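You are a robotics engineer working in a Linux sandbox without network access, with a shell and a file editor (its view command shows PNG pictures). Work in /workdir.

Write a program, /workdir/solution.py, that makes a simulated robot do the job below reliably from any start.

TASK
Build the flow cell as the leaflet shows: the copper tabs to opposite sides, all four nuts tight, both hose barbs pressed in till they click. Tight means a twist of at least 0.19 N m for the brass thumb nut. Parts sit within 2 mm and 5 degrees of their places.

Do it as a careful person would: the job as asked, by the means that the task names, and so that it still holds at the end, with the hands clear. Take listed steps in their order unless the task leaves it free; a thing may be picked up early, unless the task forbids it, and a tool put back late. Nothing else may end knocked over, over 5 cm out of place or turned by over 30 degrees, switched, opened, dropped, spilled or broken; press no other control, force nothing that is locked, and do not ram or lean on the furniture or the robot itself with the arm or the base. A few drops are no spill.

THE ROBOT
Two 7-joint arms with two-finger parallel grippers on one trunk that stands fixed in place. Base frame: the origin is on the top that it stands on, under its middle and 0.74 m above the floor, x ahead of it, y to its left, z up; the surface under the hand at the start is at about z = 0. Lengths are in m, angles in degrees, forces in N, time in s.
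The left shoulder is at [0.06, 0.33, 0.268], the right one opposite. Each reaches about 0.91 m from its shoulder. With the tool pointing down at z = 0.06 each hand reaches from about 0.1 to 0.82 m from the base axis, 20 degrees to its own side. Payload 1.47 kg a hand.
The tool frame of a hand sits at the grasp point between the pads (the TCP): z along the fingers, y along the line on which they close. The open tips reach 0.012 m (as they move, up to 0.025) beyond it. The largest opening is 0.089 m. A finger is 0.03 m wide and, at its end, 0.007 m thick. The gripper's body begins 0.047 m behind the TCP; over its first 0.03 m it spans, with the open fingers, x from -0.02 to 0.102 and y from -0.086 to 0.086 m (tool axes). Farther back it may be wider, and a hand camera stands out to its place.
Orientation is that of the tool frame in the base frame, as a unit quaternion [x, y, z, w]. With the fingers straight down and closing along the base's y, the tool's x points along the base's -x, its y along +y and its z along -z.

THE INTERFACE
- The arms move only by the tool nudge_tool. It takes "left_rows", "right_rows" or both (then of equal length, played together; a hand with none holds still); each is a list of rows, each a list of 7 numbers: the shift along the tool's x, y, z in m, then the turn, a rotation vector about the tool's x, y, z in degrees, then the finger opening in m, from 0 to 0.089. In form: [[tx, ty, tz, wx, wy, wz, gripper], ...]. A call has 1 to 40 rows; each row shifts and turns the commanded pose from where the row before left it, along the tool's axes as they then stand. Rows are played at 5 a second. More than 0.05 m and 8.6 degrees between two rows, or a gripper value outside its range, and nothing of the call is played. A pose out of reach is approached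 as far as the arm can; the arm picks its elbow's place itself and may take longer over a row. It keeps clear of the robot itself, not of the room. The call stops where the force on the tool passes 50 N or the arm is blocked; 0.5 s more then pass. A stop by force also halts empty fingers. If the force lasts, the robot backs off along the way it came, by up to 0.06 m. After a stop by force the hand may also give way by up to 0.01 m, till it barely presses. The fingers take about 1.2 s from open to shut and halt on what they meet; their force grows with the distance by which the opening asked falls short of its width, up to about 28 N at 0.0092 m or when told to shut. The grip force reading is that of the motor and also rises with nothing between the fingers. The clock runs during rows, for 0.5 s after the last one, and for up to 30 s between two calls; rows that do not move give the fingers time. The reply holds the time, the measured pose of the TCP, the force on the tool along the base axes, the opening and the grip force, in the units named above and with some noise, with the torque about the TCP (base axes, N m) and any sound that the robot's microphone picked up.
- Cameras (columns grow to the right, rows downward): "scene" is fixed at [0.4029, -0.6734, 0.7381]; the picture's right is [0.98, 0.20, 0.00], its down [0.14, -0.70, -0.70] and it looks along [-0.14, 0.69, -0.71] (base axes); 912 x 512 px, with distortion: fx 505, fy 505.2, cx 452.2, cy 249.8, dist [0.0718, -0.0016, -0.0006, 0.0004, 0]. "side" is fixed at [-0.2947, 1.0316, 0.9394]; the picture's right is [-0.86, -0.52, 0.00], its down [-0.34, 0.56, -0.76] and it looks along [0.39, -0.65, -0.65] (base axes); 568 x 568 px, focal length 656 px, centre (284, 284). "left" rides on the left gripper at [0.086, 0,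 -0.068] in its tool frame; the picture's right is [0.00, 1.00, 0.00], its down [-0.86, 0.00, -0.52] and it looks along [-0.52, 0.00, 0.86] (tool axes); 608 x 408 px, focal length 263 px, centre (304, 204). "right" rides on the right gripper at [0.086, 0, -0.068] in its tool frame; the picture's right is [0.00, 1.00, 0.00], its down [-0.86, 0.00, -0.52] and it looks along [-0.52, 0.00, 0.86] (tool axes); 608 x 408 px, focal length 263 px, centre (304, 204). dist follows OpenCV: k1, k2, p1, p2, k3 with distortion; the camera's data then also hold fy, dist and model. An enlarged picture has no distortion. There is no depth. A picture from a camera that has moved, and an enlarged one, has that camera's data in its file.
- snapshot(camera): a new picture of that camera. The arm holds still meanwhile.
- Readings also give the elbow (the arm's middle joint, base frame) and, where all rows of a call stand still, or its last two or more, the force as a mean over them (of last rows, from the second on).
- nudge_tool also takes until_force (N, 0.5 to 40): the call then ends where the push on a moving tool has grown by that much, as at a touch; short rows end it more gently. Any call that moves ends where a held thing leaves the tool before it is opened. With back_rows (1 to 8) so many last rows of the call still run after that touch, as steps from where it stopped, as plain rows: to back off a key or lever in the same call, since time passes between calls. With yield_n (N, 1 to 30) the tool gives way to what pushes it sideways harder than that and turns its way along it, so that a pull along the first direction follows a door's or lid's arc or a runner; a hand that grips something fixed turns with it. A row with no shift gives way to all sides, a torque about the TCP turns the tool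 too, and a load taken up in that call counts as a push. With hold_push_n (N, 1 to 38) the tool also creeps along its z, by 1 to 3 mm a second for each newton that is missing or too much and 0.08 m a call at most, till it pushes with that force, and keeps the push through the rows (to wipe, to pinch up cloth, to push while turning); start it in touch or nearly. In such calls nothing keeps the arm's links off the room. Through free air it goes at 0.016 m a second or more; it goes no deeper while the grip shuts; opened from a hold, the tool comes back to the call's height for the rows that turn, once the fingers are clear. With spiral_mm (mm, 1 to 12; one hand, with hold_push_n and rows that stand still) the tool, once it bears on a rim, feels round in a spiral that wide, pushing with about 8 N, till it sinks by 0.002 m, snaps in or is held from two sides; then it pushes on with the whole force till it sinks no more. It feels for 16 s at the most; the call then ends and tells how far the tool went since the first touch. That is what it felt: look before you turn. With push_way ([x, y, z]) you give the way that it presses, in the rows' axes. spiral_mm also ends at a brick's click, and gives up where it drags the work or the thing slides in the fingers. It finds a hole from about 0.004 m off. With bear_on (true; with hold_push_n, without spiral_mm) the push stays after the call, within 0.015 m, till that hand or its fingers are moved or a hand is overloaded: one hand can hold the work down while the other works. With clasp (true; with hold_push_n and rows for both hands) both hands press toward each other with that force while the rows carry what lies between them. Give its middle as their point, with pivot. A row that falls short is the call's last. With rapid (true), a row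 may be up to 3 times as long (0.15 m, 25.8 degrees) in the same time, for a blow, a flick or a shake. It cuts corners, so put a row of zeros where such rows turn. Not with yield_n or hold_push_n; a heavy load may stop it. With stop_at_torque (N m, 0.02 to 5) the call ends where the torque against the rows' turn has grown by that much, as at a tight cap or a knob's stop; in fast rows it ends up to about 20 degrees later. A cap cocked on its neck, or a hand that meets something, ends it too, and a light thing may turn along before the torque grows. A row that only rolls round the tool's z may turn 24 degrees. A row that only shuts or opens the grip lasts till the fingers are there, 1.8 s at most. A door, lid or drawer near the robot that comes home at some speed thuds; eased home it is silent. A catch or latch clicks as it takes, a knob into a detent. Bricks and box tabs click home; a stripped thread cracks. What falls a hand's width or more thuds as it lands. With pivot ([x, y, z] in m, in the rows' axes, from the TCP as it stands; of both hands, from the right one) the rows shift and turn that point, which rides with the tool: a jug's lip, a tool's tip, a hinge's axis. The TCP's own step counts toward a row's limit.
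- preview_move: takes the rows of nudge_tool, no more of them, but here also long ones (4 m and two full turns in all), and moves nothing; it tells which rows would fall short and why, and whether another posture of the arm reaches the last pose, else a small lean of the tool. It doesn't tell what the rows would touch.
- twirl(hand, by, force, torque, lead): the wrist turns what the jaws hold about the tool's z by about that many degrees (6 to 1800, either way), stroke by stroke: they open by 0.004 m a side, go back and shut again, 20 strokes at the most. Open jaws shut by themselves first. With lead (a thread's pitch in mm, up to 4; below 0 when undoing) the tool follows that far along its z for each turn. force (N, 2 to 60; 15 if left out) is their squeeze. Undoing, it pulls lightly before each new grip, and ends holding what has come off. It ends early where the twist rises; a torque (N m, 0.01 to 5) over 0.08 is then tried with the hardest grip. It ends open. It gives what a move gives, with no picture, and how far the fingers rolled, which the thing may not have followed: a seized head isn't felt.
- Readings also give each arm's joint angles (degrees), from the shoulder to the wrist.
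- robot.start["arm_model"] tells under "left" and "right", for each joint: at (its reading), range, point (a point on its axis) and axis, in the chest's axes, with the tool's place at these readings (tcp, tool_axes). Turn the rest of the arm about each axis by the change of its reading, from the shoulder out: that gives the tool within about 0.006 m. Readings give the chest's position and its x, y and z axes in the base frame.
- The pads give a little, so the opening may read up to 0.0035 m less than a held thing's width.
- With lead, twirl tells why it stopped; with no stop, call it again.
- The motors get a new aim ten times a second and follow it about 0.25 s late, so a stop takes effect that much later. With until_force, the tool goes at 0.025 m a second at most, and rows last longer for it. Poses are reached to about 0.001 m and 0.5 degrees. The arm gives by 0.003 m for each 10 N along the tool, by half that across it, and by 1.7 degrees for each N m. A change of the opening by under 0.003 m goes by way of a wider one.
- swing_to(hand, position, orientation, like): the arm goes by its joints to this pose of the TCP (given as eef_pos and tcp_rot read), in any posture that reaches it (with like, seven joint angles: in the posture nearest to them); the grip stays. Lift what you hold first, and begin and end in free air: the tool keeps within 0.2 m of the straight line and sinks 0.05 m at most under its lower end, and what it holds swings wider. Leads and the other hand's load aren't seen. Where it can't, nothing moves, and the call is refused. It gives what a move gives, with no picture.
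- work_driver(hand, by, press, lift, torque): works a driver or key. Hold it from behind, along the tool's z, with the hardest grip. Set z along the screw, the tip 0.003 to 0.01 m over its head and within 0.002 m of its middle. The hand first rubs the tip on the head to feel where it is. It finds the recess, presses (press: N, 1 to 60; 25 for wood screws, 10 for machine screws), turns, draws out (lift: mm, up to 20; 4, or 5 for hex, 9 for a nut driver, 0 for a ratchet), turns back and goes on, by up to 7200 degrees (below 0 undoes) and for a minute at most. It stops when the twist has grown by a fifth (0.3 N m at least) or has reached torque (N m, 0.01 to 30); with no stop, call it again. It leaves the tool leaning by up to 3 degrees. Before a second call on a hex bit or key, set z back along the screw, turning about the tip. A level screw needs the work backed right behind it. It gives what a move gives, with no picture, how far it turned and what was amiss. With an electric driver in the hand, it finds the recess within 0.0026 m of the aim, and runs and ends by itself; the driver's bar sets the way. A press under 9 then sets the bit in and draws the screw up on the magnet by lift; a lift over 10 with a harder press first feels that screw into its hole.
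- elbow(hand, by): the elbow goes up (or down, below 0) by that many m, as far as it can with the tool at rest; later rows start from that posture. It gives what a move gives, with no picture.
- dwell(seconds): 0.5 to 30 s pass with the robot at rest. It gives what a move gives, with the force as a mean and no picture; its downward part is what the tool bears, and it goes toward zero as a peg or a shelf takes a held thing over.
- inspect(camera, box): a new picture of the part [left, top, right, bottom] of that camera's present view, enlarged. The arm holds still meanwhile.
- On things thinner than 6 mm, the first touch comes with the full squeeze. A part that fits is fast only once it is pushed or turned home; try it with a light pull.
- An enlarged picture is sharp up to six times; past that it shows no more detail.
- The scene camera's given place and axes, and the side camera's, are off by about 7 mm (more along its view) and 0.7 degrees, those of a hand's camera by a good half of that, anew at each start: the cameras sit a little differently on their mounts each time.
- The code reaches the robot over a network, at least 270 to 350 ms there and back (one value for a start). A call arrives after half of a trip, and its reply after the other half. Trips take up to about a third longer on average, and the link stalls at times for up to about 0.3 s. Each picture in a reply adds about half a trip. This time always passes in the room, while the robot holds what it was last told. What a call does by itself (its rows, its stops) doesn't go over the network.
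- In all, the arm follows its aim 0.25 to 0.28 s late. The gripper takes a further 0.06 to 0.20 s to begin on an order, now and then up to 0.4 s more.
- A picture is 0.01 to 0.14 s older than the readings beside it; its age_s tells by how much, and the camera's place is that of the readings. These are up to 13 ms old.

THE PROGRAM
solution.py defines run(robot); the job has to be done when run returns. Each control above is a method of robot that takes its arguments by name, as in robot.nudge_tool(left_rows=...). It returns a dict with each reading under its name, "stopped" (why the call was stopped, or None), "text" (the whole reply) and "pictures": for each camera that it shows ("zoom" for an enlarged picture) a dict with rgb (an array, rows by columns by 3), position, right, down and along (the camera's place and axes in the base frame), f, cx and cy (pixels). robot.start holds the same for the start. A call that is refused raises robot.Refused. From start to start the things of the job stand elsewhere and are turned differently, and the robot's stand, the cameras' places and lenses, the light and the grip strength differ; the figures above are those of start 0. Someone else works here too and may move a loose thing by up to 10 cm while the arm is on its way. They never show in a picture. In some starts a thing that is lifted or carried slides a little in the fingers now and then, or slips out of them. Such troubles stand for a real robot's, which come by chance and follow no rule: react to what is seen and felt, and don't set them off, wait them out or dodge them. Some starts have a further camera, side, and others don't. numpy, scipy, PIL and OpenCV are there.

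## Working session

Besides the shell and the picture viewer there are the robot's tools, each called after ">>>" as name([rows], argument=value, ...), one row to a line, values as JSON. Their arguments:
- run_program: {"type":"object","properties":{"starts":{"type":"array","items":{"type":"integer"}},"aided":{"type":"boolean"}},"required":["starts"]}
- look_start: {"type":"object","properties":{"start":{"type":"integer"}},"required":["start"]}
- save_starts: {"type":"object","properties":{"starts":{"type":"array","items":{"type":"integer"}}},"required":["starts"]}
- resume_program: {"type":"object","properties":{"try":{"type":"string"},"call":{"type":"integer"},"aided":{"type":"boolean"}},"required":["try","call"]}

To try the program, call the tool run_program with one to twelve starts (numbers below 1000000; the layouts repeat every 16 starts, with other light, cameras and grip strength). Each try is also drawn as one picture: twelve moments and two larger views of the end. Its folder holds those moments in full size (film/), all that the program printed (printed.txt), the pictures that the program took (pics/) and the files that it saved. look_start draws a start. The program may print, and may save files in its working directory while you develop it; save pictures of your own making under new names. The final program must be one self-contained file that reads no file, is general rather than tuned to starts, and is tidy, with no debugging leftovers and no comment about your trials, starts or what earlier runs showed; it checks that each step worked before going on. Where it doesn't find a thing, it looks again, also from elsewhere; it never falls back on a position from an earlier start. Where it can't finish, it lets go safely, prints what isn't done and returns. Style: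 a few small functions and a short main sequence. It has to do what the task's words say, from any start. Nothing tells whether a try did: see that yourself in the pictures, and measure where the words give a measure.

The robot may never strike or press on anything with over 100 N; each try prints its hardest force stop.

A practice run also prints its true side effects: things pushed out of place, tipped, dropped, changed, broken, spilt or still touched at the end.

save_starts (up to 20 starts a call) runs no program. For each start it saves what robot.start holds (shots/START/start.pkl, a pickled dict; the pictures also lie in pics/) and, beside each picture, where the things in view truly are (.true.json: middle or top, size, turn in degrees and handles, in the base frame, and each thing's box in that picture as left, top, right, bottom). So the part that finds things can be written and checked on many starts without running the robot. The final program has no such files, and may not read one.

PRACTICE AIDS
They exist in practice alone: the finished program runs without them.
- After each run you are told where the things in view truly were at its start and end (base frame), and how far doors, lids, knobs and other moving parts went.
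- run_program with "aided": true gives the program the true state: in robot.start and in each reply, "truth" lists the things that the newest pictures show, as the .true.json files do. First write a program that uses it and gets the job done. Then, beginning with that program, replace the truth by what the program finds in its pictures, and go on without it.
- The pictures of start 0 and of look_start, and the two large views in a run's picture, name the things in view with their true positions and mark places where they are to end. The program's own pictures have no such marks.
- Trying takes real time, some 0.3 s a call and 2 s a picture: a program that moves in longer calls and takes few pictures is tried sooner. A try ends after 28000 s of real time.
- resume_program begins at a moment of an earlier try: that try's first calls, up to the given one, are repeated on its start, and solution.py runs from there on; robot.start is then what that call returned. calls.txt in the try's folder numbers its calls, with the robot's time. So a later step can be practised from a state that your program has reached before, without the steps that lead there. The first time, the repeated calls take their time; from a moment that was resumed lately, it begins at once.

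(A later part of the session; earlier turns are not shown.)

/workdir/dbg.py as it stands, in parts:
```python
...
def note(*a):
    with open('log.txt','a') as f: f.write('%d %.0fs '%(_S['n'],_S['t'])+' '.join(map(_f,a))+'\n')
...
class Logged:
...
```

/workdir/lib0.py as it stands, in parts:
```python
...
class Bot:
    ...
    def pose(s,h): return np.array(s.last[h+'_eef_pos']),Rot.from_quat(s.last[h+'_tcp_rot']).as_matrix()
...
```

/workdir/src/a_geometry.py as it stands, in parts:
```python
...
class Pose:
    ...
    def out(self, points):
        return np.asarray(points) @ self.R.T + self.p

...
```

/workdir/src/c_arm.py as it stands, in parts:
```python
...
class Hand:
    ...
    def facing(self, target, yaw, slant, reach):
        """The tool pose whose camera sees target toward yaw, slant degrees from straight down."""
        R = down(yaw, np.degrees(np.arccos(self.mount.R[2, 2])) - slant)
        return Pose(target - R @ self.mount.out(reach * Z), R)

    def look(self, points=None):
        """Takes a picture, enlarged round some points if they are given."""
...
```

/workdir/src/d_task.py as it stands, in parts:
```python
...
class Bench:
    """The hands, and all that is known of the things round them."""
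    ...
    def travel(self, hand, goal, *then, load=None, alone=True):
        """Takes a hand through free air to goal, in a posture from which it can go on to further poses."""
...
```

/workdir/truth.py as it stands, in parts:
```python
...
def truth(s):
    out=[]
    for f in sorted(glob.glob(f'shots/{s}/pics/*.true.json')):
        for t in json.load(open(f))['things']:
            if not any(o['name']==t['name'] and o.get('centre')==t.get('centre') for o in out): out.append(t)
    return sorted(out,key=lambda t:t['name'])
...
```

```bash
cd /workdir; cat src/d_task.py; cat exp1.py
```

```text
# ---------------------------------------------------------------- the bench

GRIPS = {'collector': (.052, -.002), 'graphite': (.052, .004), 'gasket': (.052, -.002),
         'membrane': (.052, -.0015), 'insulator': (.052, -.001), 'end plate': (.034, .0135),
         'washer': (.016, .001), 'nut': (.0256, .0065), 'barb': (.014, .011)}
COLUMN = mm(disc(62, -300, 70))
PLAY = .01


class Thing:
    def __init__(self, kind, pose):
        self.kind, self.pose = kind, pose

    @property
    def middle(self):
        return self.pose.out(SOLIDS[self.kind][:, 6].max() / 2 * Z)

    def cloud(self):
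        return self.pose.out(cloud(self.kind))


@lru_cache(None)
def cloud(kind):
    """Points all over a shape."""
    points = []
    for prism in SOLIDS[kind]:
        outline, centre = rim(tuple(prism))[0][::2], prism[:2] @ [X, Y]
        points += [outline + height * Z for height in np.arange(prism[6], prism[5] - 1e-6, -.012)]
        points += [centre + (outline - centre) * s + prism[6] * Z for s in np.arange(0, 1, .007 / prism[3])]
    return np.concatenate(points)


def grasp(kind, spin, lean, slide=0):
    """The tool's pose in the frame of a part that it holds."""
    width, height = GRIPS[kind]
    R = down(spin, lean)
    pad = np.array([-.01 * np.sign(np.round(R[2, 0], 3)), 0, tip(width)])
    return Pose([slide, 0, height + .005 * abs(R[2, 0])] - R @ pad, R)


def backed(pose, by):
    return pose @ Pose(-by * Z)


def clearance(pose, prisms, points):
    """How far some prisms that ride on the tool stay from points."""
    near = points[np.linalg.norm((points - pose.p)[:, :2], axis=1) < .26]
    return distance(prisms, pose.into(near)).min(initial=.15)


class Bench:
    """The hands, and all that is known of the things round them."""

    def __init__(self, robot):
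        self.hands = [Hand(robot, 'left'), Hand(robot, 'right')]
        self.loose, self.built, self.base, self.tall = [], [], None, np.zeros((0, 3))
        self.bases, self.busy = {}, None

    def obstacles(self, but=None):
        things = [thing for thing in (self.base, *self.built, *self.loose) if thing and thing is not but]
        return np.concatenate([self.tall, *[thing.cloud() for thing in things]])

    def park(self, hand):
        bearing = 65 * hand.side
        self.travel(hand, Pose(hand.shoulder + rot('z', bearing) @ [.32, 0, .08], down(bearing + 180)), alone=False)

    def travel(self, hand, goal, *then, load=None, alone=True):
        """Takes a hand through free air to goal, in a posture from which it can go on to further poses."""
        if alone and self.busy is not hand:
            self.park(self.hands[hand is self.hands[0]])
            self.busy = hand
        points, girth = self.obstacles(load), 80 if load and load.kind not in ROUND else 50
        body = np.r_[gripper(hand.width)[6:], mm(disc(girth, -47, 42 if load else 26))]
        postures = hand.postures((goal, *then)[-1])[0]
        twisted = not load and len(postures) > 0 and bool(abs(hand.joints[4]) > 100 > abs(postures[0][4]))
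        for posture in [None][twisted:] + list(postures[:40:13]):
            if posture is not None:
                hand.shift(hand.aim + .05 * Z, hand.tucked(hand.aim))
                hand.swing(hand.tucked(goal), posture)
            for height in (0, .1, .13, .17, .22, .28, .34):
                route = hand.route(goal, height)
                gaps = [clearance(pose, body, points) for pose in route[:-1]]
                if min(gaps) > .01 or len(route) < 5:
                    break
            if hand.can(route[0], *route[-2:0:-4][::-1], goal, *then):
                return hand.shift(*route)
        raise Trouble(f'the {hand.name} hand finds no way')

    def free(self, hand, pose, width, points, gap):
        """If the gripper has room at a pose."""
        shape = gripper(width)
        corners = pose.out([(x + i * a, y + j * b, top) for x, y, a, b, _, _, top in shape[6:] for i in (1, -1) for j in (1, -1)])
        for arm in self.hands:
            if clearance(pose, shape, arm.shoulder + np.arange(-.26, .08, .02)[:, None] * Z) < (.068 if arm is hand else .13):
                return False
        return corners[:, 2].min() > .02 and clearance(pose, shape, points) > gap

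    def viewpoints(self, hand, target, slant, reach, aside=0):
        """The tool poses from which a hand can look at target, the handiest first."""
        points, found = self.obstacles(), []
        for yaw in range(0, 360, 30):
            pose = hand.facing(target + rot('z', yaw) @ Y * aside, yaw, slant, reach)
            strain = hand.strain(pose)
            if strain < 3 and self.free(hand, pose, OPEN, points, .02):
                found.append((strain + abs(wrap(pose.yaw - hand.pose.yaw)) / 200, pose))
        return [pose for _, pose in sorted(found, key=lambda item: item[0])]

    def calibrate(self, hand):
        """Looks at the base from several sides: tells where it is, and how the hand's camera sits."""
        views, chosen = [], []
        for slant, reach, aside in ((36, .22, .07), (48, .25, 0), (36, .22, -.07), (26, .2, 0), (40, .21, 0)):
            poses = self.viewpoints(hand, self.base.pose.p + .04 * Z, slant, reach, aside)
            chosen += sorted(poses, key=lambda pose: -min([55] + [abs(wrap(pose.yaw - c.yaw)) for c in chosen]))[:1]
        hand.grip = OPEN
        for pose in sorted(chosen, key=lambda pose: wrap(pose.yaw - hand.bearing(pose))):
            self.travel(hand, pose)
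            views.append(hand.look(self.base.cloud()))
        pose = self.base.pose
        for reaches in ((.01, .008, .006, .005, .004), (.004, .003, .003, .002), FINE, FINE):
            pose, share = fit('base', pose, views, FLAT, reaches, covers=self.fixtures(), lens=hand.lens)
        note('calibrated', hand.name, pose, share, hand.lens.error.p * 1e3, np.degrees(turn_of(hand.lens.error.R)) * 10)  #D
        for view in views: sketch('base', view, [('base', pose)])  #D
        if share < .6:
            raise Trouble('the base is not made out')
        self.move_base(pose)

    def fixtures(self):
        """What stands on the base, and may hide parts of it."""
        return [(thing.pose, SOLIDS[thing.kind]) for thing in self.built]

    def move_base(self, pose):
        shift = pose @ self.base.pose.inverse()
        for thing in (self.base, *self.built):
            thing.pose = shift @ thing.pose

    def deliveries(self, hand, thing, held, target):
        """The poses that a held part can be given at target, the handiest first, with their cost."""
        points, found = self.obstacles(thing), []
        points = points[points[:, 2] > target.p[2] + .004]
        for spin in range(0, 360, 20) if thing.kind in ROUND else (0,):
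            pose = target @ Pose(R=rot('z', spin))
            tool = pose @ held.inverse()
            if self.free(hand, tool + .002 * Z, GRIPS[thing.kind][0] + .005, points, .001):
                gap = clearance(tool, gripper(GRIPS[thing.kind][0] + .005), points)
                found.append((hand.strain(tool, tool + .07 * Z) + 100 * max(.006 - gap, 0), pose))
        return sorted((item for item in found if item[0] < 4), key=lambda item: item[0])

    def plans(self, thing, target, hands):
        """Ways to take a thing up, the best first: the hand, and its tool's pose in the thing's frame."""
        kind, points, found = thing.kind, self.obstacles(thing), []
        spins = range(0, 360, 15) if kind in ROUND else (0, 180)
        slides = (0, .012, -.012, .024, -.024) if SOLIDS[kind][0, 2] == .044 else (0,)
        for lean, hand in product((0, 15, -15, 30, -30, 45, -45), hands):
            if found and min(cost for cost, _, _ in found) < abs(lean) / 10:
                break
            delivery = {}
            for spin, slide in product(spins, slides):
                hold = grasp(kind, spin, lean, slide)
                tool = thing.pose @ hold
                cost = abs(lean) / 10 + 60 * abs(slide) + (tool.tilt / 40) ** 2 + .4 * (hand is not self.busy)
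                cost += hand.strain(tool, backed(tool, .07))
                if cost > 12 or tool.R[2, 2] > -.6 or not self.free(hand, tool, GRIPS[kind][0] + PLAY, points, -.001):
                    continue
                key = kind in ROUND or (spin, slide)
                if key not in delivery:
                    ways = self.deliveries(hand, thing, hold.inverse(), target) if target else [(0, None)]
                    delivery[key] = ways[0][0] if ways and not (lean and kind == 'nut') else 4
                gap = clearance(tool, gripper(GRIPS[kind][0] + PLAY), points)
                found.append((cost + delivery[key] + 200 * max(.008 - gap, 0), hand, hold))
        return [plan[1:] for plan in sorted(found, key=lambda plan: plan[0])]
def feel(hand,goal,step,force=4):
    return hand.move(goal,step=step,until_force=force)
def pick(b,thing,target):
    kind=thing.kind;width=GRIPS[kind][0]
    hand,g=b.plans(thing,target,b.hands[1:])[0]
    note('PLAN',kind,g,thing.pose@g)
    hand.grip=width+PLAY
    vp=b.viewpoints(hand,thing.middle,42,.2)
    gy=(thing.pose@g).yaw
    vp=[p for p in vp if abs(wrap(p.yaw-gy))>40]
    b.travel(hand,min(vp,key=lambda p:abs(wrap(p.yaw-gy))))
    hand.look()
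    views=[hand.look(thing.cloud())]
    b.travel(hand,backed(thing.pose@g,.075),thing.pose@g)
    views.append(hand.look(thing.cloud()))
    pose,sh=fit(kind,thing.pose,views,FLAT,(.004,.003,.003,.002))
    pose,sh=fit(kind,pose,views,FREE*[1,1,1,1,1,1e-4 if kind in ROUND else 1])
    note('measured',kind,pose,sh)
    for v in views: sketch(kind,v,[(kind,pose)])
    if pose.tilt<6: pose=Pose(pose.p,rot('z',pose.yaw))
    thing.pose=pose;at=pose@g
    hand.move(backed(at,.022))
    st=feel(hand,backed(at,.004),.004); st=st or feel(hand,at,.001)
    note('at',at,st)
    if st: hand.move(hand.aim+.001*Z)
    hand.set_grip(0)
    held=hand.pose.inverse()@pose
    held.p[1]=0;held.R=g.R.T
    hand.move(hand.aim+.012*Z,step=.005)
    return hand,held
def inhand(b,hand,kind,held):
    v=hand.look(np.r_[(hand.pose@held).out(cloud(kind)),b.base.cloud()])
    pose,sh=fit(kind,hand.pose@held,[v],FREE/20*[1,1,1,1,1,1e-4 if kind in ROUND else 1])
    cov=b.fixtures()+[(pose,SOLIDS[kind])]
    base,sb=fit('base',b.base.pose,[v],FLAT,covers=cov)
    sketch('held'+kind,v,[(kind,pose),('base',base)])
    new=hand.pose.inverse()@pose
    note('in hand',kind,held,'->',new,np.degrees(turn_of(new.R@held.R.T)),sh,'base',base,sb)
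    return new
def put(b,hand,thing,held,seat,entry):
    kind=thing.kind
    seat=b.deliveries(hand,thing,held,b.base.pose@seat)[0][1]
    over=Pose([*seat.p[:2],entry+.006],seat.R)
    b.travel(hand,over@held.inverse()+(.11-entry)*Z,seat@held.inverse(),load=thing)
    hand.move(over@held.inverse())
    h2=inhand(b,hand,kind,held)
    if kind not in ROUND: held=h2
    else: held.p=h2.p
    for attempt in range(6):
        for k in range(3):
            hand.move((over+-.004*Z)@held.inverse())
            if apart(hand.pose@held,over)<.0005: break
        note('over',hand.pose@held,'want',over)
        st=feel(hand,(over+-.011*Z)@held.inverse(),.001,8)
        note('entry',hand.pose@held,st and 'STOP')
        if kind in('nut','barb'): return hand,held
        if not st: break
    else: inhand(b,hand,kind,held);raise Trouble('blocked')
    if entry-seat.p[2]>.012: st=feel(hand,(seat+.005*Z)@held.inverse(),.003,10)
    st=st or feel(hand,(seat+-.002*Z)@held.inverse(),.001,5)
    note('seated',hand.pose@held,'want',seat,st)
    hand.set_grip(GRIPS[kind][0]+.006)
    hand.move(hand.aim+.01*Z,step=.005)
    hand.move(Pose([*hand.aim.p[:2],max(.135,hand.aim.p[2]+.06)],hand.aim.R))
    b.loose.remove(thing);thing.pose=seat
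    v=hand.look(b.base.cloud())
    base,sb=fit('base',b.base.pose,[v],FLAT,covers=b.fixtures()+[(seat,SOLIDS[kind])])
    pose,sh=fit(kind,seat,[v],FREE/10,covers=[(base,SOLIDS['base'][2:])])
    sketch('put'+kind,v,[(kind,pose)],[(base,SOLIDS['base'][2:])])
    note('placed',base.inverse()@pose,sh,'base',base,sb)
    b.built.append(thing);b.move_base(base)
def T(k,x,y,z,yaw=0): return Thing(k,Pose([x,y,z],rot('z',yaw)))
def run(robot):
  try:
    robot=Logged(robot);fixstart(robot)
    b=Bench(robot);L,R=b.hands
    b.base=T('base',.309,.080,0,90)
    b.tall=np.array([(.524+z*.45,y,z) for z in np.arange(0,.28,.015) for y in np.arange(-.13,.29,.015)])
    P=[T('collector',.443,.4215,.014,-2),T('graphite',.34,.547,0,158),T('gasket',.438,.251,.014,-2),T('membrane',.179,.512,.014,13),T('gasket',.237,.264,.014,13),T('graphite',.595,.442,0,-164),T('collector',.441,.336,.014,-2),T('insulator',.198,.429,.014,13),T('end plate',.155,-.167,0,130)]
    W=[T('washer',.467,.172,0),T('washer',.488,.011,0),T('washer',.493,-.073,0),T('washer',.25,-.038,0)]
    N=[T('nut',.413,.136,0),T('nut',.354,.204,0),T('nut',.423,.084,0),T('barb',.4,.024,0)]
    b.loose=P+W+N
    _S['n']=380;b.busy=R;b.base.pose=Pose([.3095,.0798,0],rot('z',90));R.lens.error=Pose([.0037,-.0029,-.0049],turned(np.radians([.42,-.39,.27])))
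    b.loose=N[1:];b.built=[Thing('end plate',b.base.pose+.063*Z)]+[Thing('washer',b.base.pose@Pose([x/1e3,y/1e3,.075])) for x,y in STUDS]
    def tw(h,**k):
        r=h.call('twirl',hand=h.name,**k);note([l for l in r['text'].split('\n') if not l.startswith(('left_','right_','chest'))],r[h.name+'_wrist_torque']);return r
    h=R
    h.grip=.04;h.move(h.aim+.03*Z)
    t=N[1];seat=Pose([-.0524,-.0332,.083])
    h,held=put(b,*(lambda h,held:(h,t,held))(*pick(b,t,b.base.pose@seat)),seat,.094)
    st=feel(h,h.aim+-.008*Z,.001,6);note('nut at',h.pose@held,st)
    for k in range(4):
        r=tw(h,by=1800,lead=1,force=15,torque=.25)
        if r['stopped']: break
    r=tw(h,by=200,lead=1,force=15,torque=.25)
    h.grip=.04;h.move(h.aim+.06*Z);v=h.look(b.base.cloud())
    note(fit('base',b.base.pose,[v],FLAT,(.006,.005,.004,.003)+FINE,covers=b.fixtures()))
    print('done')
  except Trouble as e: print('trouble',e)
```

```bash
cd /workdir; cat dbg.py build.py dev.py mont.py truth.py ortho.py lg.sh mock.py smoke.sh; ls runs; python truth.py 0
```

```text
import time as _time, pickle as _pickle, base64 as _b64
np.set_printoptions(precision=1,suppress=True,linewidth=220)
_S={'n':0,'t':0,'k':0}
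def _f(x):
    if isinstance(x,Pose): return '(%.1f %.1f %.1f y%.1f t%.1f)'%(*(x.p*1e3),x.yaw,x.tilt)
    if isinstance(x,(float,np.floating)): return '%.3f'%x
    if isinstance(x,(list,tuple)): return '['+' '.join(map(_f,x))+']'
    return str(x)
def note(*a):
    with open('log.txt','a') as f: f.write('%d %.0fs '%(_S['n'],_S['t'])+' '.join(map(_f,a))+'\n')
def sketch(tag,view,things,covers=()):
    im=view.rgb.copy()
    for kind,pose in things:
        for u,v in view.project(pose.out(visible_edges(kind,pose,view,covers)[0]))+.5: im[int(v),int(u)]=(0,255,0)
    _S['k']+=1;cv2.imwrite('k%03d_%d_%s.jpg'%(_S['k'],_S['n'],tag.replace(' ','')),im[...,::-1])
def keep(name,state):
    _pickle.dump(state,open('state_%d_%s.pkl'%(_S['n'],name),'wb'))
class Logged:
    def __init__(s,r): s._r=r;s.start=r.start;s.Refused=r.Refused
    def __getattr__(s,name):
        def call(**kw):
            _S['n']+=1
            try: r=getattr(s._r,name)(**kw)
            except s._r.Refused as e: note('  REFUSED',name,str(e)[:300]);raise
            _S['t']=r.get('time',_S['t'])
            if name in('snapshot','inspect','preview_move'): return r
            h=kw.get('hand') or ('left' if 'left_rows' in kw else 'right' if 'right_rows' in kw else _S.get('h','left'));_S['h']=h
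            opts={k:v for k,v in kw.items() if k not in('left_rows','right_rows','hand','position','orientation','like')}
            extra={k:(str(v).replace('the force on the tool changed by as much as was asked','FORCE').split('; the commanded')[0] if k=='stopped' else v) for k,v in r.items() if not k.startswith(('left_','right_','chest')) and k not in('text','truth','pictures','time') and 'allow' not in k and v is not None}
            note('   ',h[0],name[:5],len(kw.get(h+'_rows',())),opts or '',Pose(r[h+'_eef_pos'],Rotation.from_quat(r[h+'_tcp_rot']).as_matrix()),'F',np.array(r[h+'_ft_force']),'w%.1f/%.0f'%(r[h+'_gripper_width']*1e3,r[h+'_gripper_force']),'J',np.round(r[h+'_joint angles']).astype(int).tolist() if name=='swing_to' or len(kw.get(h+'_rows',()))>4 else '',extra or '',r['text'][-500:] if name=='twirl' and 0 else '')
            return r
        return call

def fixstart(robot):
    """After a resume robot.start is only a reply: add what the true start holds."""
    st=dict(robot.start);robot.start=st
    for h in('left','right'):
        r=robot._r.snapshot(camera=h);st['pictures']=dict(st.get('pictures') or {},**r['pictures'])
    if 'left_eef_pos' not in st: st.update({k:v for k,v in robot._r.dwell(seconds=.5).items() if k!='pictures'});_S['n']+=1
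    st.setdefault('arm_model',{h:dict(point=[[.06,y,0]],range=[[-175.0, 175.0], [-116.0, 118.0], [-175.0, 175.0], [-3.0, 181.0], [-175.0, 175.0], [-95.0, 178.0], [-175.0, 175.0]]) for h,y in(('left',.33),('right',-.33))});_S['n']+=2
import sys,glob,re
parts=[open(f).read().rstrip('\n')+'\n' for f in sorted(glob.glob('/workdir/src/[a-z]_*.py'))]
s='\n\n'.join(parts)
if sys.argv[1:]==['final']:
    s=''.join(l for l in s.splitlines(True) if not l.rstrip().endswith('#D'))
else:
    s+='\n\n'+open('/workdir/dbg.py').read()
    for f in sys.argv[1:]: s+='\n'+open(f).read()
compile(s,'solution.py','exec')
open('/workdir/solution.py','w').write(s)
import glob,json,os
for _f in sorted(glob.glob('/workdir/src/[a-d]_*.py')): exec(compile(open(_f).read(),_f,'exec'))
from ortho import load
from mont import mont
np.set_printoptions(precision=2,suppress=True,linewidth=200)
def draw(view,things,covers=(),scale=1,crop=None):
    im=cv2.resize(view.rgb,None,fx=scale,fy=scale,interpolation=cv2.INTER_CUBIC)
    for kind,pose in things:
        e=visible_edges(kind,pose,view,covers)
        for u,v in (view.project(pose.out(e[0]))+.5)*scale: im[int(v),int(u)]=(0,255,0)
    if crop: h,w=im.shape[:2]; im=im[h//2-crop:h//2+crop,w//2-crop:w//2+crop]
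    return im
def show(p): return '%s yaw %.2f tilt %.2f'%(p.p*1000,p.yaw,p.tilt)
import sys, numpy as np
from PIL import Image, ImageDraw
def mont(files,out,cols,scale=1.0,labels=None):
    ims=[Image.open(f).convert('RGB') if isinstance(f,str) else Image.fromarray(f) for f in files]
    w=int(max(i.width for i in ims)*scale);h=int(max(i.height for i in ims)*scale)
    rows=(len(ims)+cols-1)//cols
    M=Image.new('RGB',(w*cols,h*rows))
    for k,i in enumerate(ims):
        i=i.resize((int(i.width*scale),int(i.height*scale)),Image.LANCZOS)
        d=ImageDraw.Draw(i); d.text((3,3),str(labels[k] if labels else (files[k][-40:] if isinstance(files[k],str) else k)),fill=(255,255,0))
        M.paste(i,((k%cols)*w,(k//cols)*h))
    M.save(out)
if __name__=='__main__':
    mont(sys.argv[4:],sys.argv[1],int(sys.argv[2]),float(sys.argv[3]))
import json,glob,pickle,sys
def truth(s):
    out=[]
    for f in sorted(glob.glob(f'shots/{s}/pics/*.true.json')):
        for t in json.load(open(f))['things']:
            if not any(o['name']==t['name'] and o.get('centre')==t.get('centre') for o in out): out.append(t)
    return sorted(out,key=lambda t:t['name'])
if __name__=='__main__':
  for s in sys.argv[1:]:
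    d=pickle.load(open(f'shots/{s}/start.pkl','rb'))
    print('==',s,'L',d['left_eef_pos'],d['left_tcp_rot'],'R',d['right_eef_pos'],d['right_tcp_rot'],'chest',d['chest position'],d['arm_model']['left']['point'][0],d['arm_model']['right']['point'][0])
    last=None
    for t in truth(s):
        if t['name']!=last: print('\n ' if last else ' ',t['name'][:10],end=': ')
        last=t['name']
        print(t.get('centre'),int(t.get('yaw',0)),('T%s'%t.get('tilt')) if t.get('tilt') else '',end='; ')
    print()
import json,glob,numpy as np,cv2
from PIL import Image
def load(f):
    c=json.load(open(f[:-4]+'.json'));c={k:(np.array(v) if isinstance(v,list) else v) for k,v in c.items()};c['rgb']=np.array(Image.open(f).convert('RGB'));c['file']=f;return c
def survey(s):
    d=(glob.glob(f'runs/005_start{s}')+glob.glob(f'runs/006_start{s}'))[0]
    return [load(f) for f in sorted(glob.glob(d+'/pics/*.png')) if '/000_' not in f]
if __name__=='__main__':
  ims=[]
  for s in range(16):
    X,Y=np.meshgrid(np.arange(.8,-.05,-.0028),np.arange(1.0,-.7,-.0028),indexing='ij');P=np.stack([X,Y,X*0+.01],-1)
    best=np.full(X.shape,9.);out=np.zeros(X.shape+(3,),np.uint8)
    for c in survey(s):
        q=(P-c['position'])@np.array([c['right'],c['down'],c['along']]).T
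        u=c['f']*q[...,0]/q[...,2]+c['cx'];v=c['f']*q[...,1]/q[...,2]+c['cy']
        ok=(q[...,2]>0)&(u>0)&(u<607)&(v>0)&(v<375)&((v<238)|(abs(u-304)<85))
        d=np.where(ok,np.linalg.norm(q,axis=-1),9);m=d<best;best[m]=d[m]
        out[m]=cv2.remap(c['rgb'],u.astype('f4'),v.astype('f4'),1)[m]
    ims.append(out)
  from mont import mont
  mont(ims,'v/a.png',3)
# short log of a try: lg.sh DIR
grep -v -E "^[0-9]+ [0-9]+s     . nudge [0-9]+  [^{]*$" $1/log.txt | grep -v -E "until_force': [0-9]+\} [^{]*$" | sed -E "s/stopped in row/STOP/g; s/\((left|right) hand\): the force on the tool changed.*//; s/ \(left hand\)': .*//; s/, 'STOP.*//; s/J \[[^]]*\] \{/{/" | cut -c1-${2:-200}
# kinematic stand-in for smoke tests: no physics, grey pictures
import pickle,numpy as np,sys
from scipy.spatial.transform import Rotation as Rot
class Mock:
    class Refused(Exception): pass
    def __init__(s,n):
        s.start=pickle.load(open(f'/workdir/shots/{n}/start.pkl','rb'));s.r={k:v for k,v in s.start.items() if k not in('pictures','arm_model')}
    def nudge_tool(s,left_rows=None,right_rows=None,**kw):
        for h,rows in(('left',left_rows),('right',right_rows)):
            if not rows: continue
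            assert len(rows)<=40
            p=np.array(s.r[h+'_eef_pos']);R=Rot.from_quat(s.r[h+'_tcp_rot'])
            for r in rows:
                assert np.linalg.norm(r[:3])<=.05 and np.linalg.norm(r[3:6])<=8.6 and 0<=r[6]<=.089,r
                p=p+R.apply(r[:3]);R=R*Rot.from_rotvec(r[3:6],degrees=True)
            s.r[h+'_eef_pos']=list(p);s.r[h+'_tcp_rot']=list(R.as_quat());s.r[h+'_gripper_width']=r[6]
        return dict(s.r)
    def preview_move(s,**kw): return dict(text='every row is in reach')
    def swing_to(s,hand,position,orientation,like):
        s.r[hand+'_eef_pos']=position;s.r[hand+'_tcp_rot']=orientation;s.r[hand+'_joint angles']=like;return dict(s.r)
    def snapshot(s,camera): return dict(pictures={camera:s.start['pictures'][camera]})
    def inspect(s,camera,box): return dict(pictures={'zoom':s.start['pictures'][camera]})
    def twirl(s,**kw): return dict(s.r,text='')
    def dwell(s,**kw): return dict(s.r)
mkdir -p /tmp/m && cd /tmp/m && rm -f log.txt *.jpg && python3 -c "
import sys;sys.path.insert(0,'/workdir')
from mock import Mock
s=open('/workdir/solution.py').read().replace('if share < .6','if 0')
exec(s);run(Mock(0))"
002_start0
003_start0
004_start10
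005_start0
005_start3
005_start8
005_start9
006_start1
006_start10
006_start11
006_start12
006_start13
006_start14
006_start15
006_start2
006_start4
006_start5
006_start6
006_start7
007_start0
008_start0
009_start0
010_start0
011_start0
012_start0
013_start0
014_start0
015_start0
016_start0
017_start0
018_start0
019_start0
== 0 L [0.4632, 0.4532, 0.326] [0.0, 1.0, 0.0, 0.0] R [0.4623, 0.0209, 0.33] [0.0, 1.0, 0.0, 0.0] chest [0.0002, -0.0001, 0.268] [0.06, 0.33, 0.0] [0.06, -0.33, 0.0]
  brass thum: [0.413, 0.136, 0.007] 14 ; [0.354, 0.204, 0.007] -172 ; [0.423, 0.084, 0.007] 14 ; 
  current co: [0.458, 0.421, 0.016] -2 ; [0.456, 0.336, 0.016] -2 ; 
  end plate: [0.155, -0.167, 0.013] 130 ; 
  gasket: [0.438, 0.251, 0.015] -2 ; [0.237, 0.264, 0.015] 13 ; 
  graphite p: [0.34, 0.547, 0.006] 158 ; [0.595, 0.442, 0.006] -164 ; 
  insulator : [0.198, 0.429, 0.017] 13 ; 
  membrane f: [0.179, 0.512, 0.016] 13 ; 
  spring was: [0.467, 0.172, 0.004] -32 ; [0.488, 0.011, 0.004] -104 ; [0.493, -0.073, 0.004] -111 ; [0.25, -0.038, 0.004] -32 ; 
```

View /workdir/start0/pics/000_scene.png

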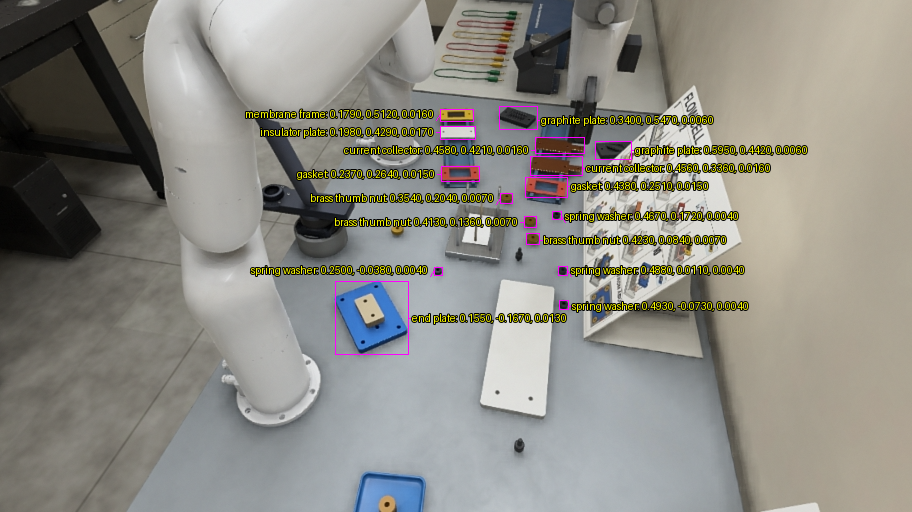

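```bash
cd /workdir; python3 - <<'E'
from truth import truth
import numpy as np,glob
for s in range(16):
    t=truth(s);c=np.array([x['centre'] for x in t if 'centre' in x])
    print(s,len(t),'x %.2f..%.2f y %.2f..%.2f'%(c[:,0].min(),c[:,0].max(),c[:,1].min(),c[:,1].max()),sorted({x['name'][:5] for x in t}),len(glob.glob(f'shots/{s}/pics/*side.png')))
E
ls shots/*/pics/*side.png | head -4 | xargs python3 mont.py v/a.png 2 1.0
```

```text
0 16 x 0.15..0.59 y -0.17..0.55 ['brass', 'curre', 'end p', 'gaske', 'graph', 'insul', 'membr', 'sprin'] 1
1 16 x 0.15..0.44 y -0.06..0.69 ['brass', 'curre', 'end p', 'gaske', 'graph', 'insul', 'membr', 'sprin'] 1
2 16 x 0.16..0.47 y -0.19..0.67 ['brass', 'curre', 'end p', 'gaske', 'graph', 'insul', 'membr', 'sprin'] 1
3 16 x 0.15..0.56 y -0.54..0.22 ['brass', 'curre', 'end p', 'gaske', 'graph', 'insul', 'membr', 'sprin'] 1
4 16 x 0.12..0.57 y -0.27..0.53 ['brass', 'curre', 'end p', 'gaske', 'graph', 'insul', 'membr', 'sprin'] 1
5 16 x 0.11..0.55 y -0.25..0.63 ['brass', 'curre', 'end p', 'gaske', 'graph', 'insul', 'membr', 'sprin'] 1
6 16 x 0.13..0.47 y -0.45..0.38 ['brass', 'curre', 'end p', 'gaske', 'graph', 'insul', 'membr', 'sprin'] 1
7 16 x 0.12..0.55 y -0.41..0.41 ['brass', 'curre', 'end p', 'gaske', 'graph', 'insul', 'membr', 'sprin'] 1
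8 16 x 0.08..0.63 y 0.06..0.84 ['brass', 'curre', 'end p', 'gaske', 'graph', 'insul', 'membr', 'sprin'] 1
9 16 x 0.08..0.56 y -0.16..0.71 ['brass', 'curre', 'end p', 'gaske', 'graph', 'insul', 'membr', 'sprin'] 1
10 16 x 0.13..0.59 y -0.28..0.65 ['brass', 'curre', 'end p', 'gaske', 'graph', 'insul', 'membr', 'sprin'] 1
11 16 x 0.20..0.55 y -0.45..0.47 ['brass', 'curre', 'end p', 'gaske', 'graph', 'insul', 'membr', 'sprin'] 1
12 16 x 0.17..0.55 y -0.44..0.41 ['brass', 'curre', 'end p', 'gaske', 'graph', 'insul', 'membr', 'sprin'] 1
13 16 x 0.12..0.62 y -0.34..0.41 ['brass', 'curre', 'end p', 'gaske', 'graph', 'insul', 'membr', 'sprin'] 1
14 16 x 0.09..0.53 y -0.07..0.86 ['brass', 'curre', 'end p', 'gaske', 'graph', 'insul', 'membr', 'sprin'] 1
15 16 x 0.14..0.62 y 0.09..0.86 ['brass', 'curre', 'end p', 'gaske', 'graph', 'insul', 'membr', 'sprin'] 1
```

View /workdir/v/a.png

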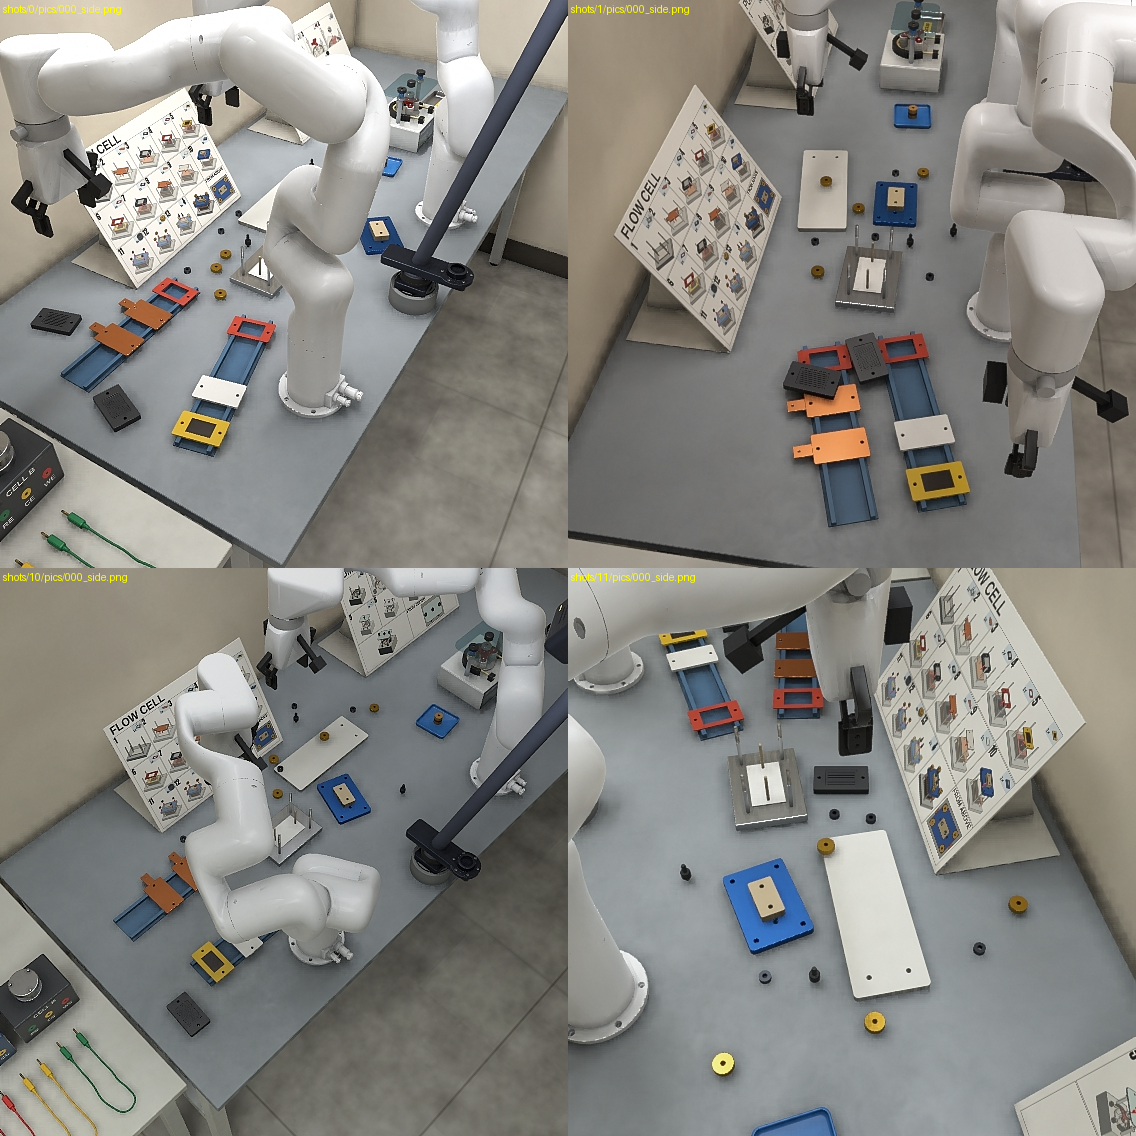

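```bash
cd /workdir; cat > exp3.py <<'E'
def run(robot):
    robot=Logged(robot)
    b=Bench(robot);L,R=b.hands;out=[]
    for hand,yaw,ys in ((L,90,(.1,.3,.5,.7,.9)),(L,-90,(.4,.2,0)),(R,-90,(0,-.2,-.4,-.6)),(R,90,(-.3,-.1,.1))):
        for y in ys:
            try:
                b.travel(hand,hand.facing(np.array([.36,y,0]),yaw,41,.48))
                v=hand.look();out.append((hand.name,yaw,y,v.rgb,v.told.p,v.told.R,v.f,v.centre,hand.pose.p,hand.pose.R,hand.width))
            except Trouble as e: note('trouble',hand.name,yaw,y,e)
    _pickle.dump(out,open('survey.pkl','wb'))
E
python3 build.py exp3.py && sh smoke.sh && cut -c1-150 /tmp/m/log.txt | tail -22
```

```text
2 0s     r nudge 34  (195.4 -620.1 348.0 y-65.0 t0.0) F [0.1 0.  0.6] w88.8/0 J [34 11 8 86 -2 82 -138]  
4 0s     l nudge 37  (359.4 -117.6 310.8 y-90.0 t9.9) F [-0.4  1.4 -0.2] w88.8/0 J [-61 -15 38 113 9 79 155]  
7 0s     l nudge 9  (359.4 82.4 310.8 y-90.0 t9.9) F [-0.4  1.4 -0.2] w88.8/0 J [-61 -15 38 113 9 79 155]  
10 0s     l nudge 8  (359.4 282.4 310.8 y-90.0 t9.9) F [-0.4  1.4 -0.2] w88.8/0 J [-61 -15 38 113 9 79 155]  
13 0s     l nudge 8  (359.4 482.4 310.8 y-90.0 t9.9) F [-0.4  1.4 -0.2] w88.8/0 J [-61 -15 38 113 9 79 155]  
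16 0s     l nudge 8  (359.4 682.4 310.8 y-90.0 t9.9) F [-0.4  1.4 -0.2] w88.8/0 J [-61 -15 38 113 9 79 155]  
19 0s     l nudge 26  (360.6 617.6 310.8 y90.0 t9.9) F [-0.4  1.4 -0.2] w88.8/0 J [-61 -15 38 113 9 79 155]  
22 0s     l nudge 40  (360.6 448.1 310.8 y144.8 t9.9) F [-0.4  1.4 -0.2] w88.8/0 J [-61 -15 38 113 9 79 155]  
23 0s     l nudge 9  (360.6 417.6 310.8 y90.0 t9.9) F [-0.4  1.4 -0.2] w88.8/0 J [-61 -15 38 113 9 79 155]  
26 0s     l nudge 40  (360.6 248.1 310.8 y144.8 t9.9) F [-0.4  1.4 -0.2] w88.8/0 J [-61 -15 38 113 9 79 155]  
27 0s     l nudge 9  (360.6 217.6 310.8 y90.0 t9.9) F [-0.4  1.4 -0.2] w88.8/0 J [-61 -15 38 113 9 79 155]  
30 0s     l nudge 15  (195.4 619.9 348.0 y65.0 t0.0) F [-0.4  1.4 -0.2] w88.8/0 J [-61 -15 38 113 9 79 155]  
32 0s     r nudge 30  (360.2 217.6 309.7 y90.0 t9.9) F [0.1 0.  0.6] w88.8/0 J [34 11 8 86 -2 82 -138]  
35 0s     r nudge 9  (360.2 17.6 309.7 y90.0 t9.9) F [0.1 0.  0.6] w88.8/0 J [34 11 8 86 -2 82 -138]  
38 0s     r nudge 9  (360.2 -182.4 309.7 y90.0 t9.9) F [0.1 0.  0.6] w88.8/0 J [34 11 8 86 -2 82 -138]  
41 0s     r nudge 9  (360.2 -382.4 309.7 y90.0 t9.9) F [0.1 0.  0.6] w88.8/0 J [34 11 8 86 -2 82 -138]  
44 0s     r nudge 26  (359.8 -517.6 309.7 y-90.0 t9.9) F [0.1 0.  0.6] w88.8/0 J [34 11 8 86 -2 82 -138]  
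47 0s     r nudge 8  (359.8 -317.6 309.7 y-90.0 t9.9) F [0.1 0.  0.6] w88.8/0 J [34 11 8 86 -2 82 -138]  
50 0s     r nudge 8  (359.8 -117.6 309.7 y-90.0 t9.9) F [0.1 0.  0.6] w88.8/0 J [34 11 8 86 -2 82 -138]  
```

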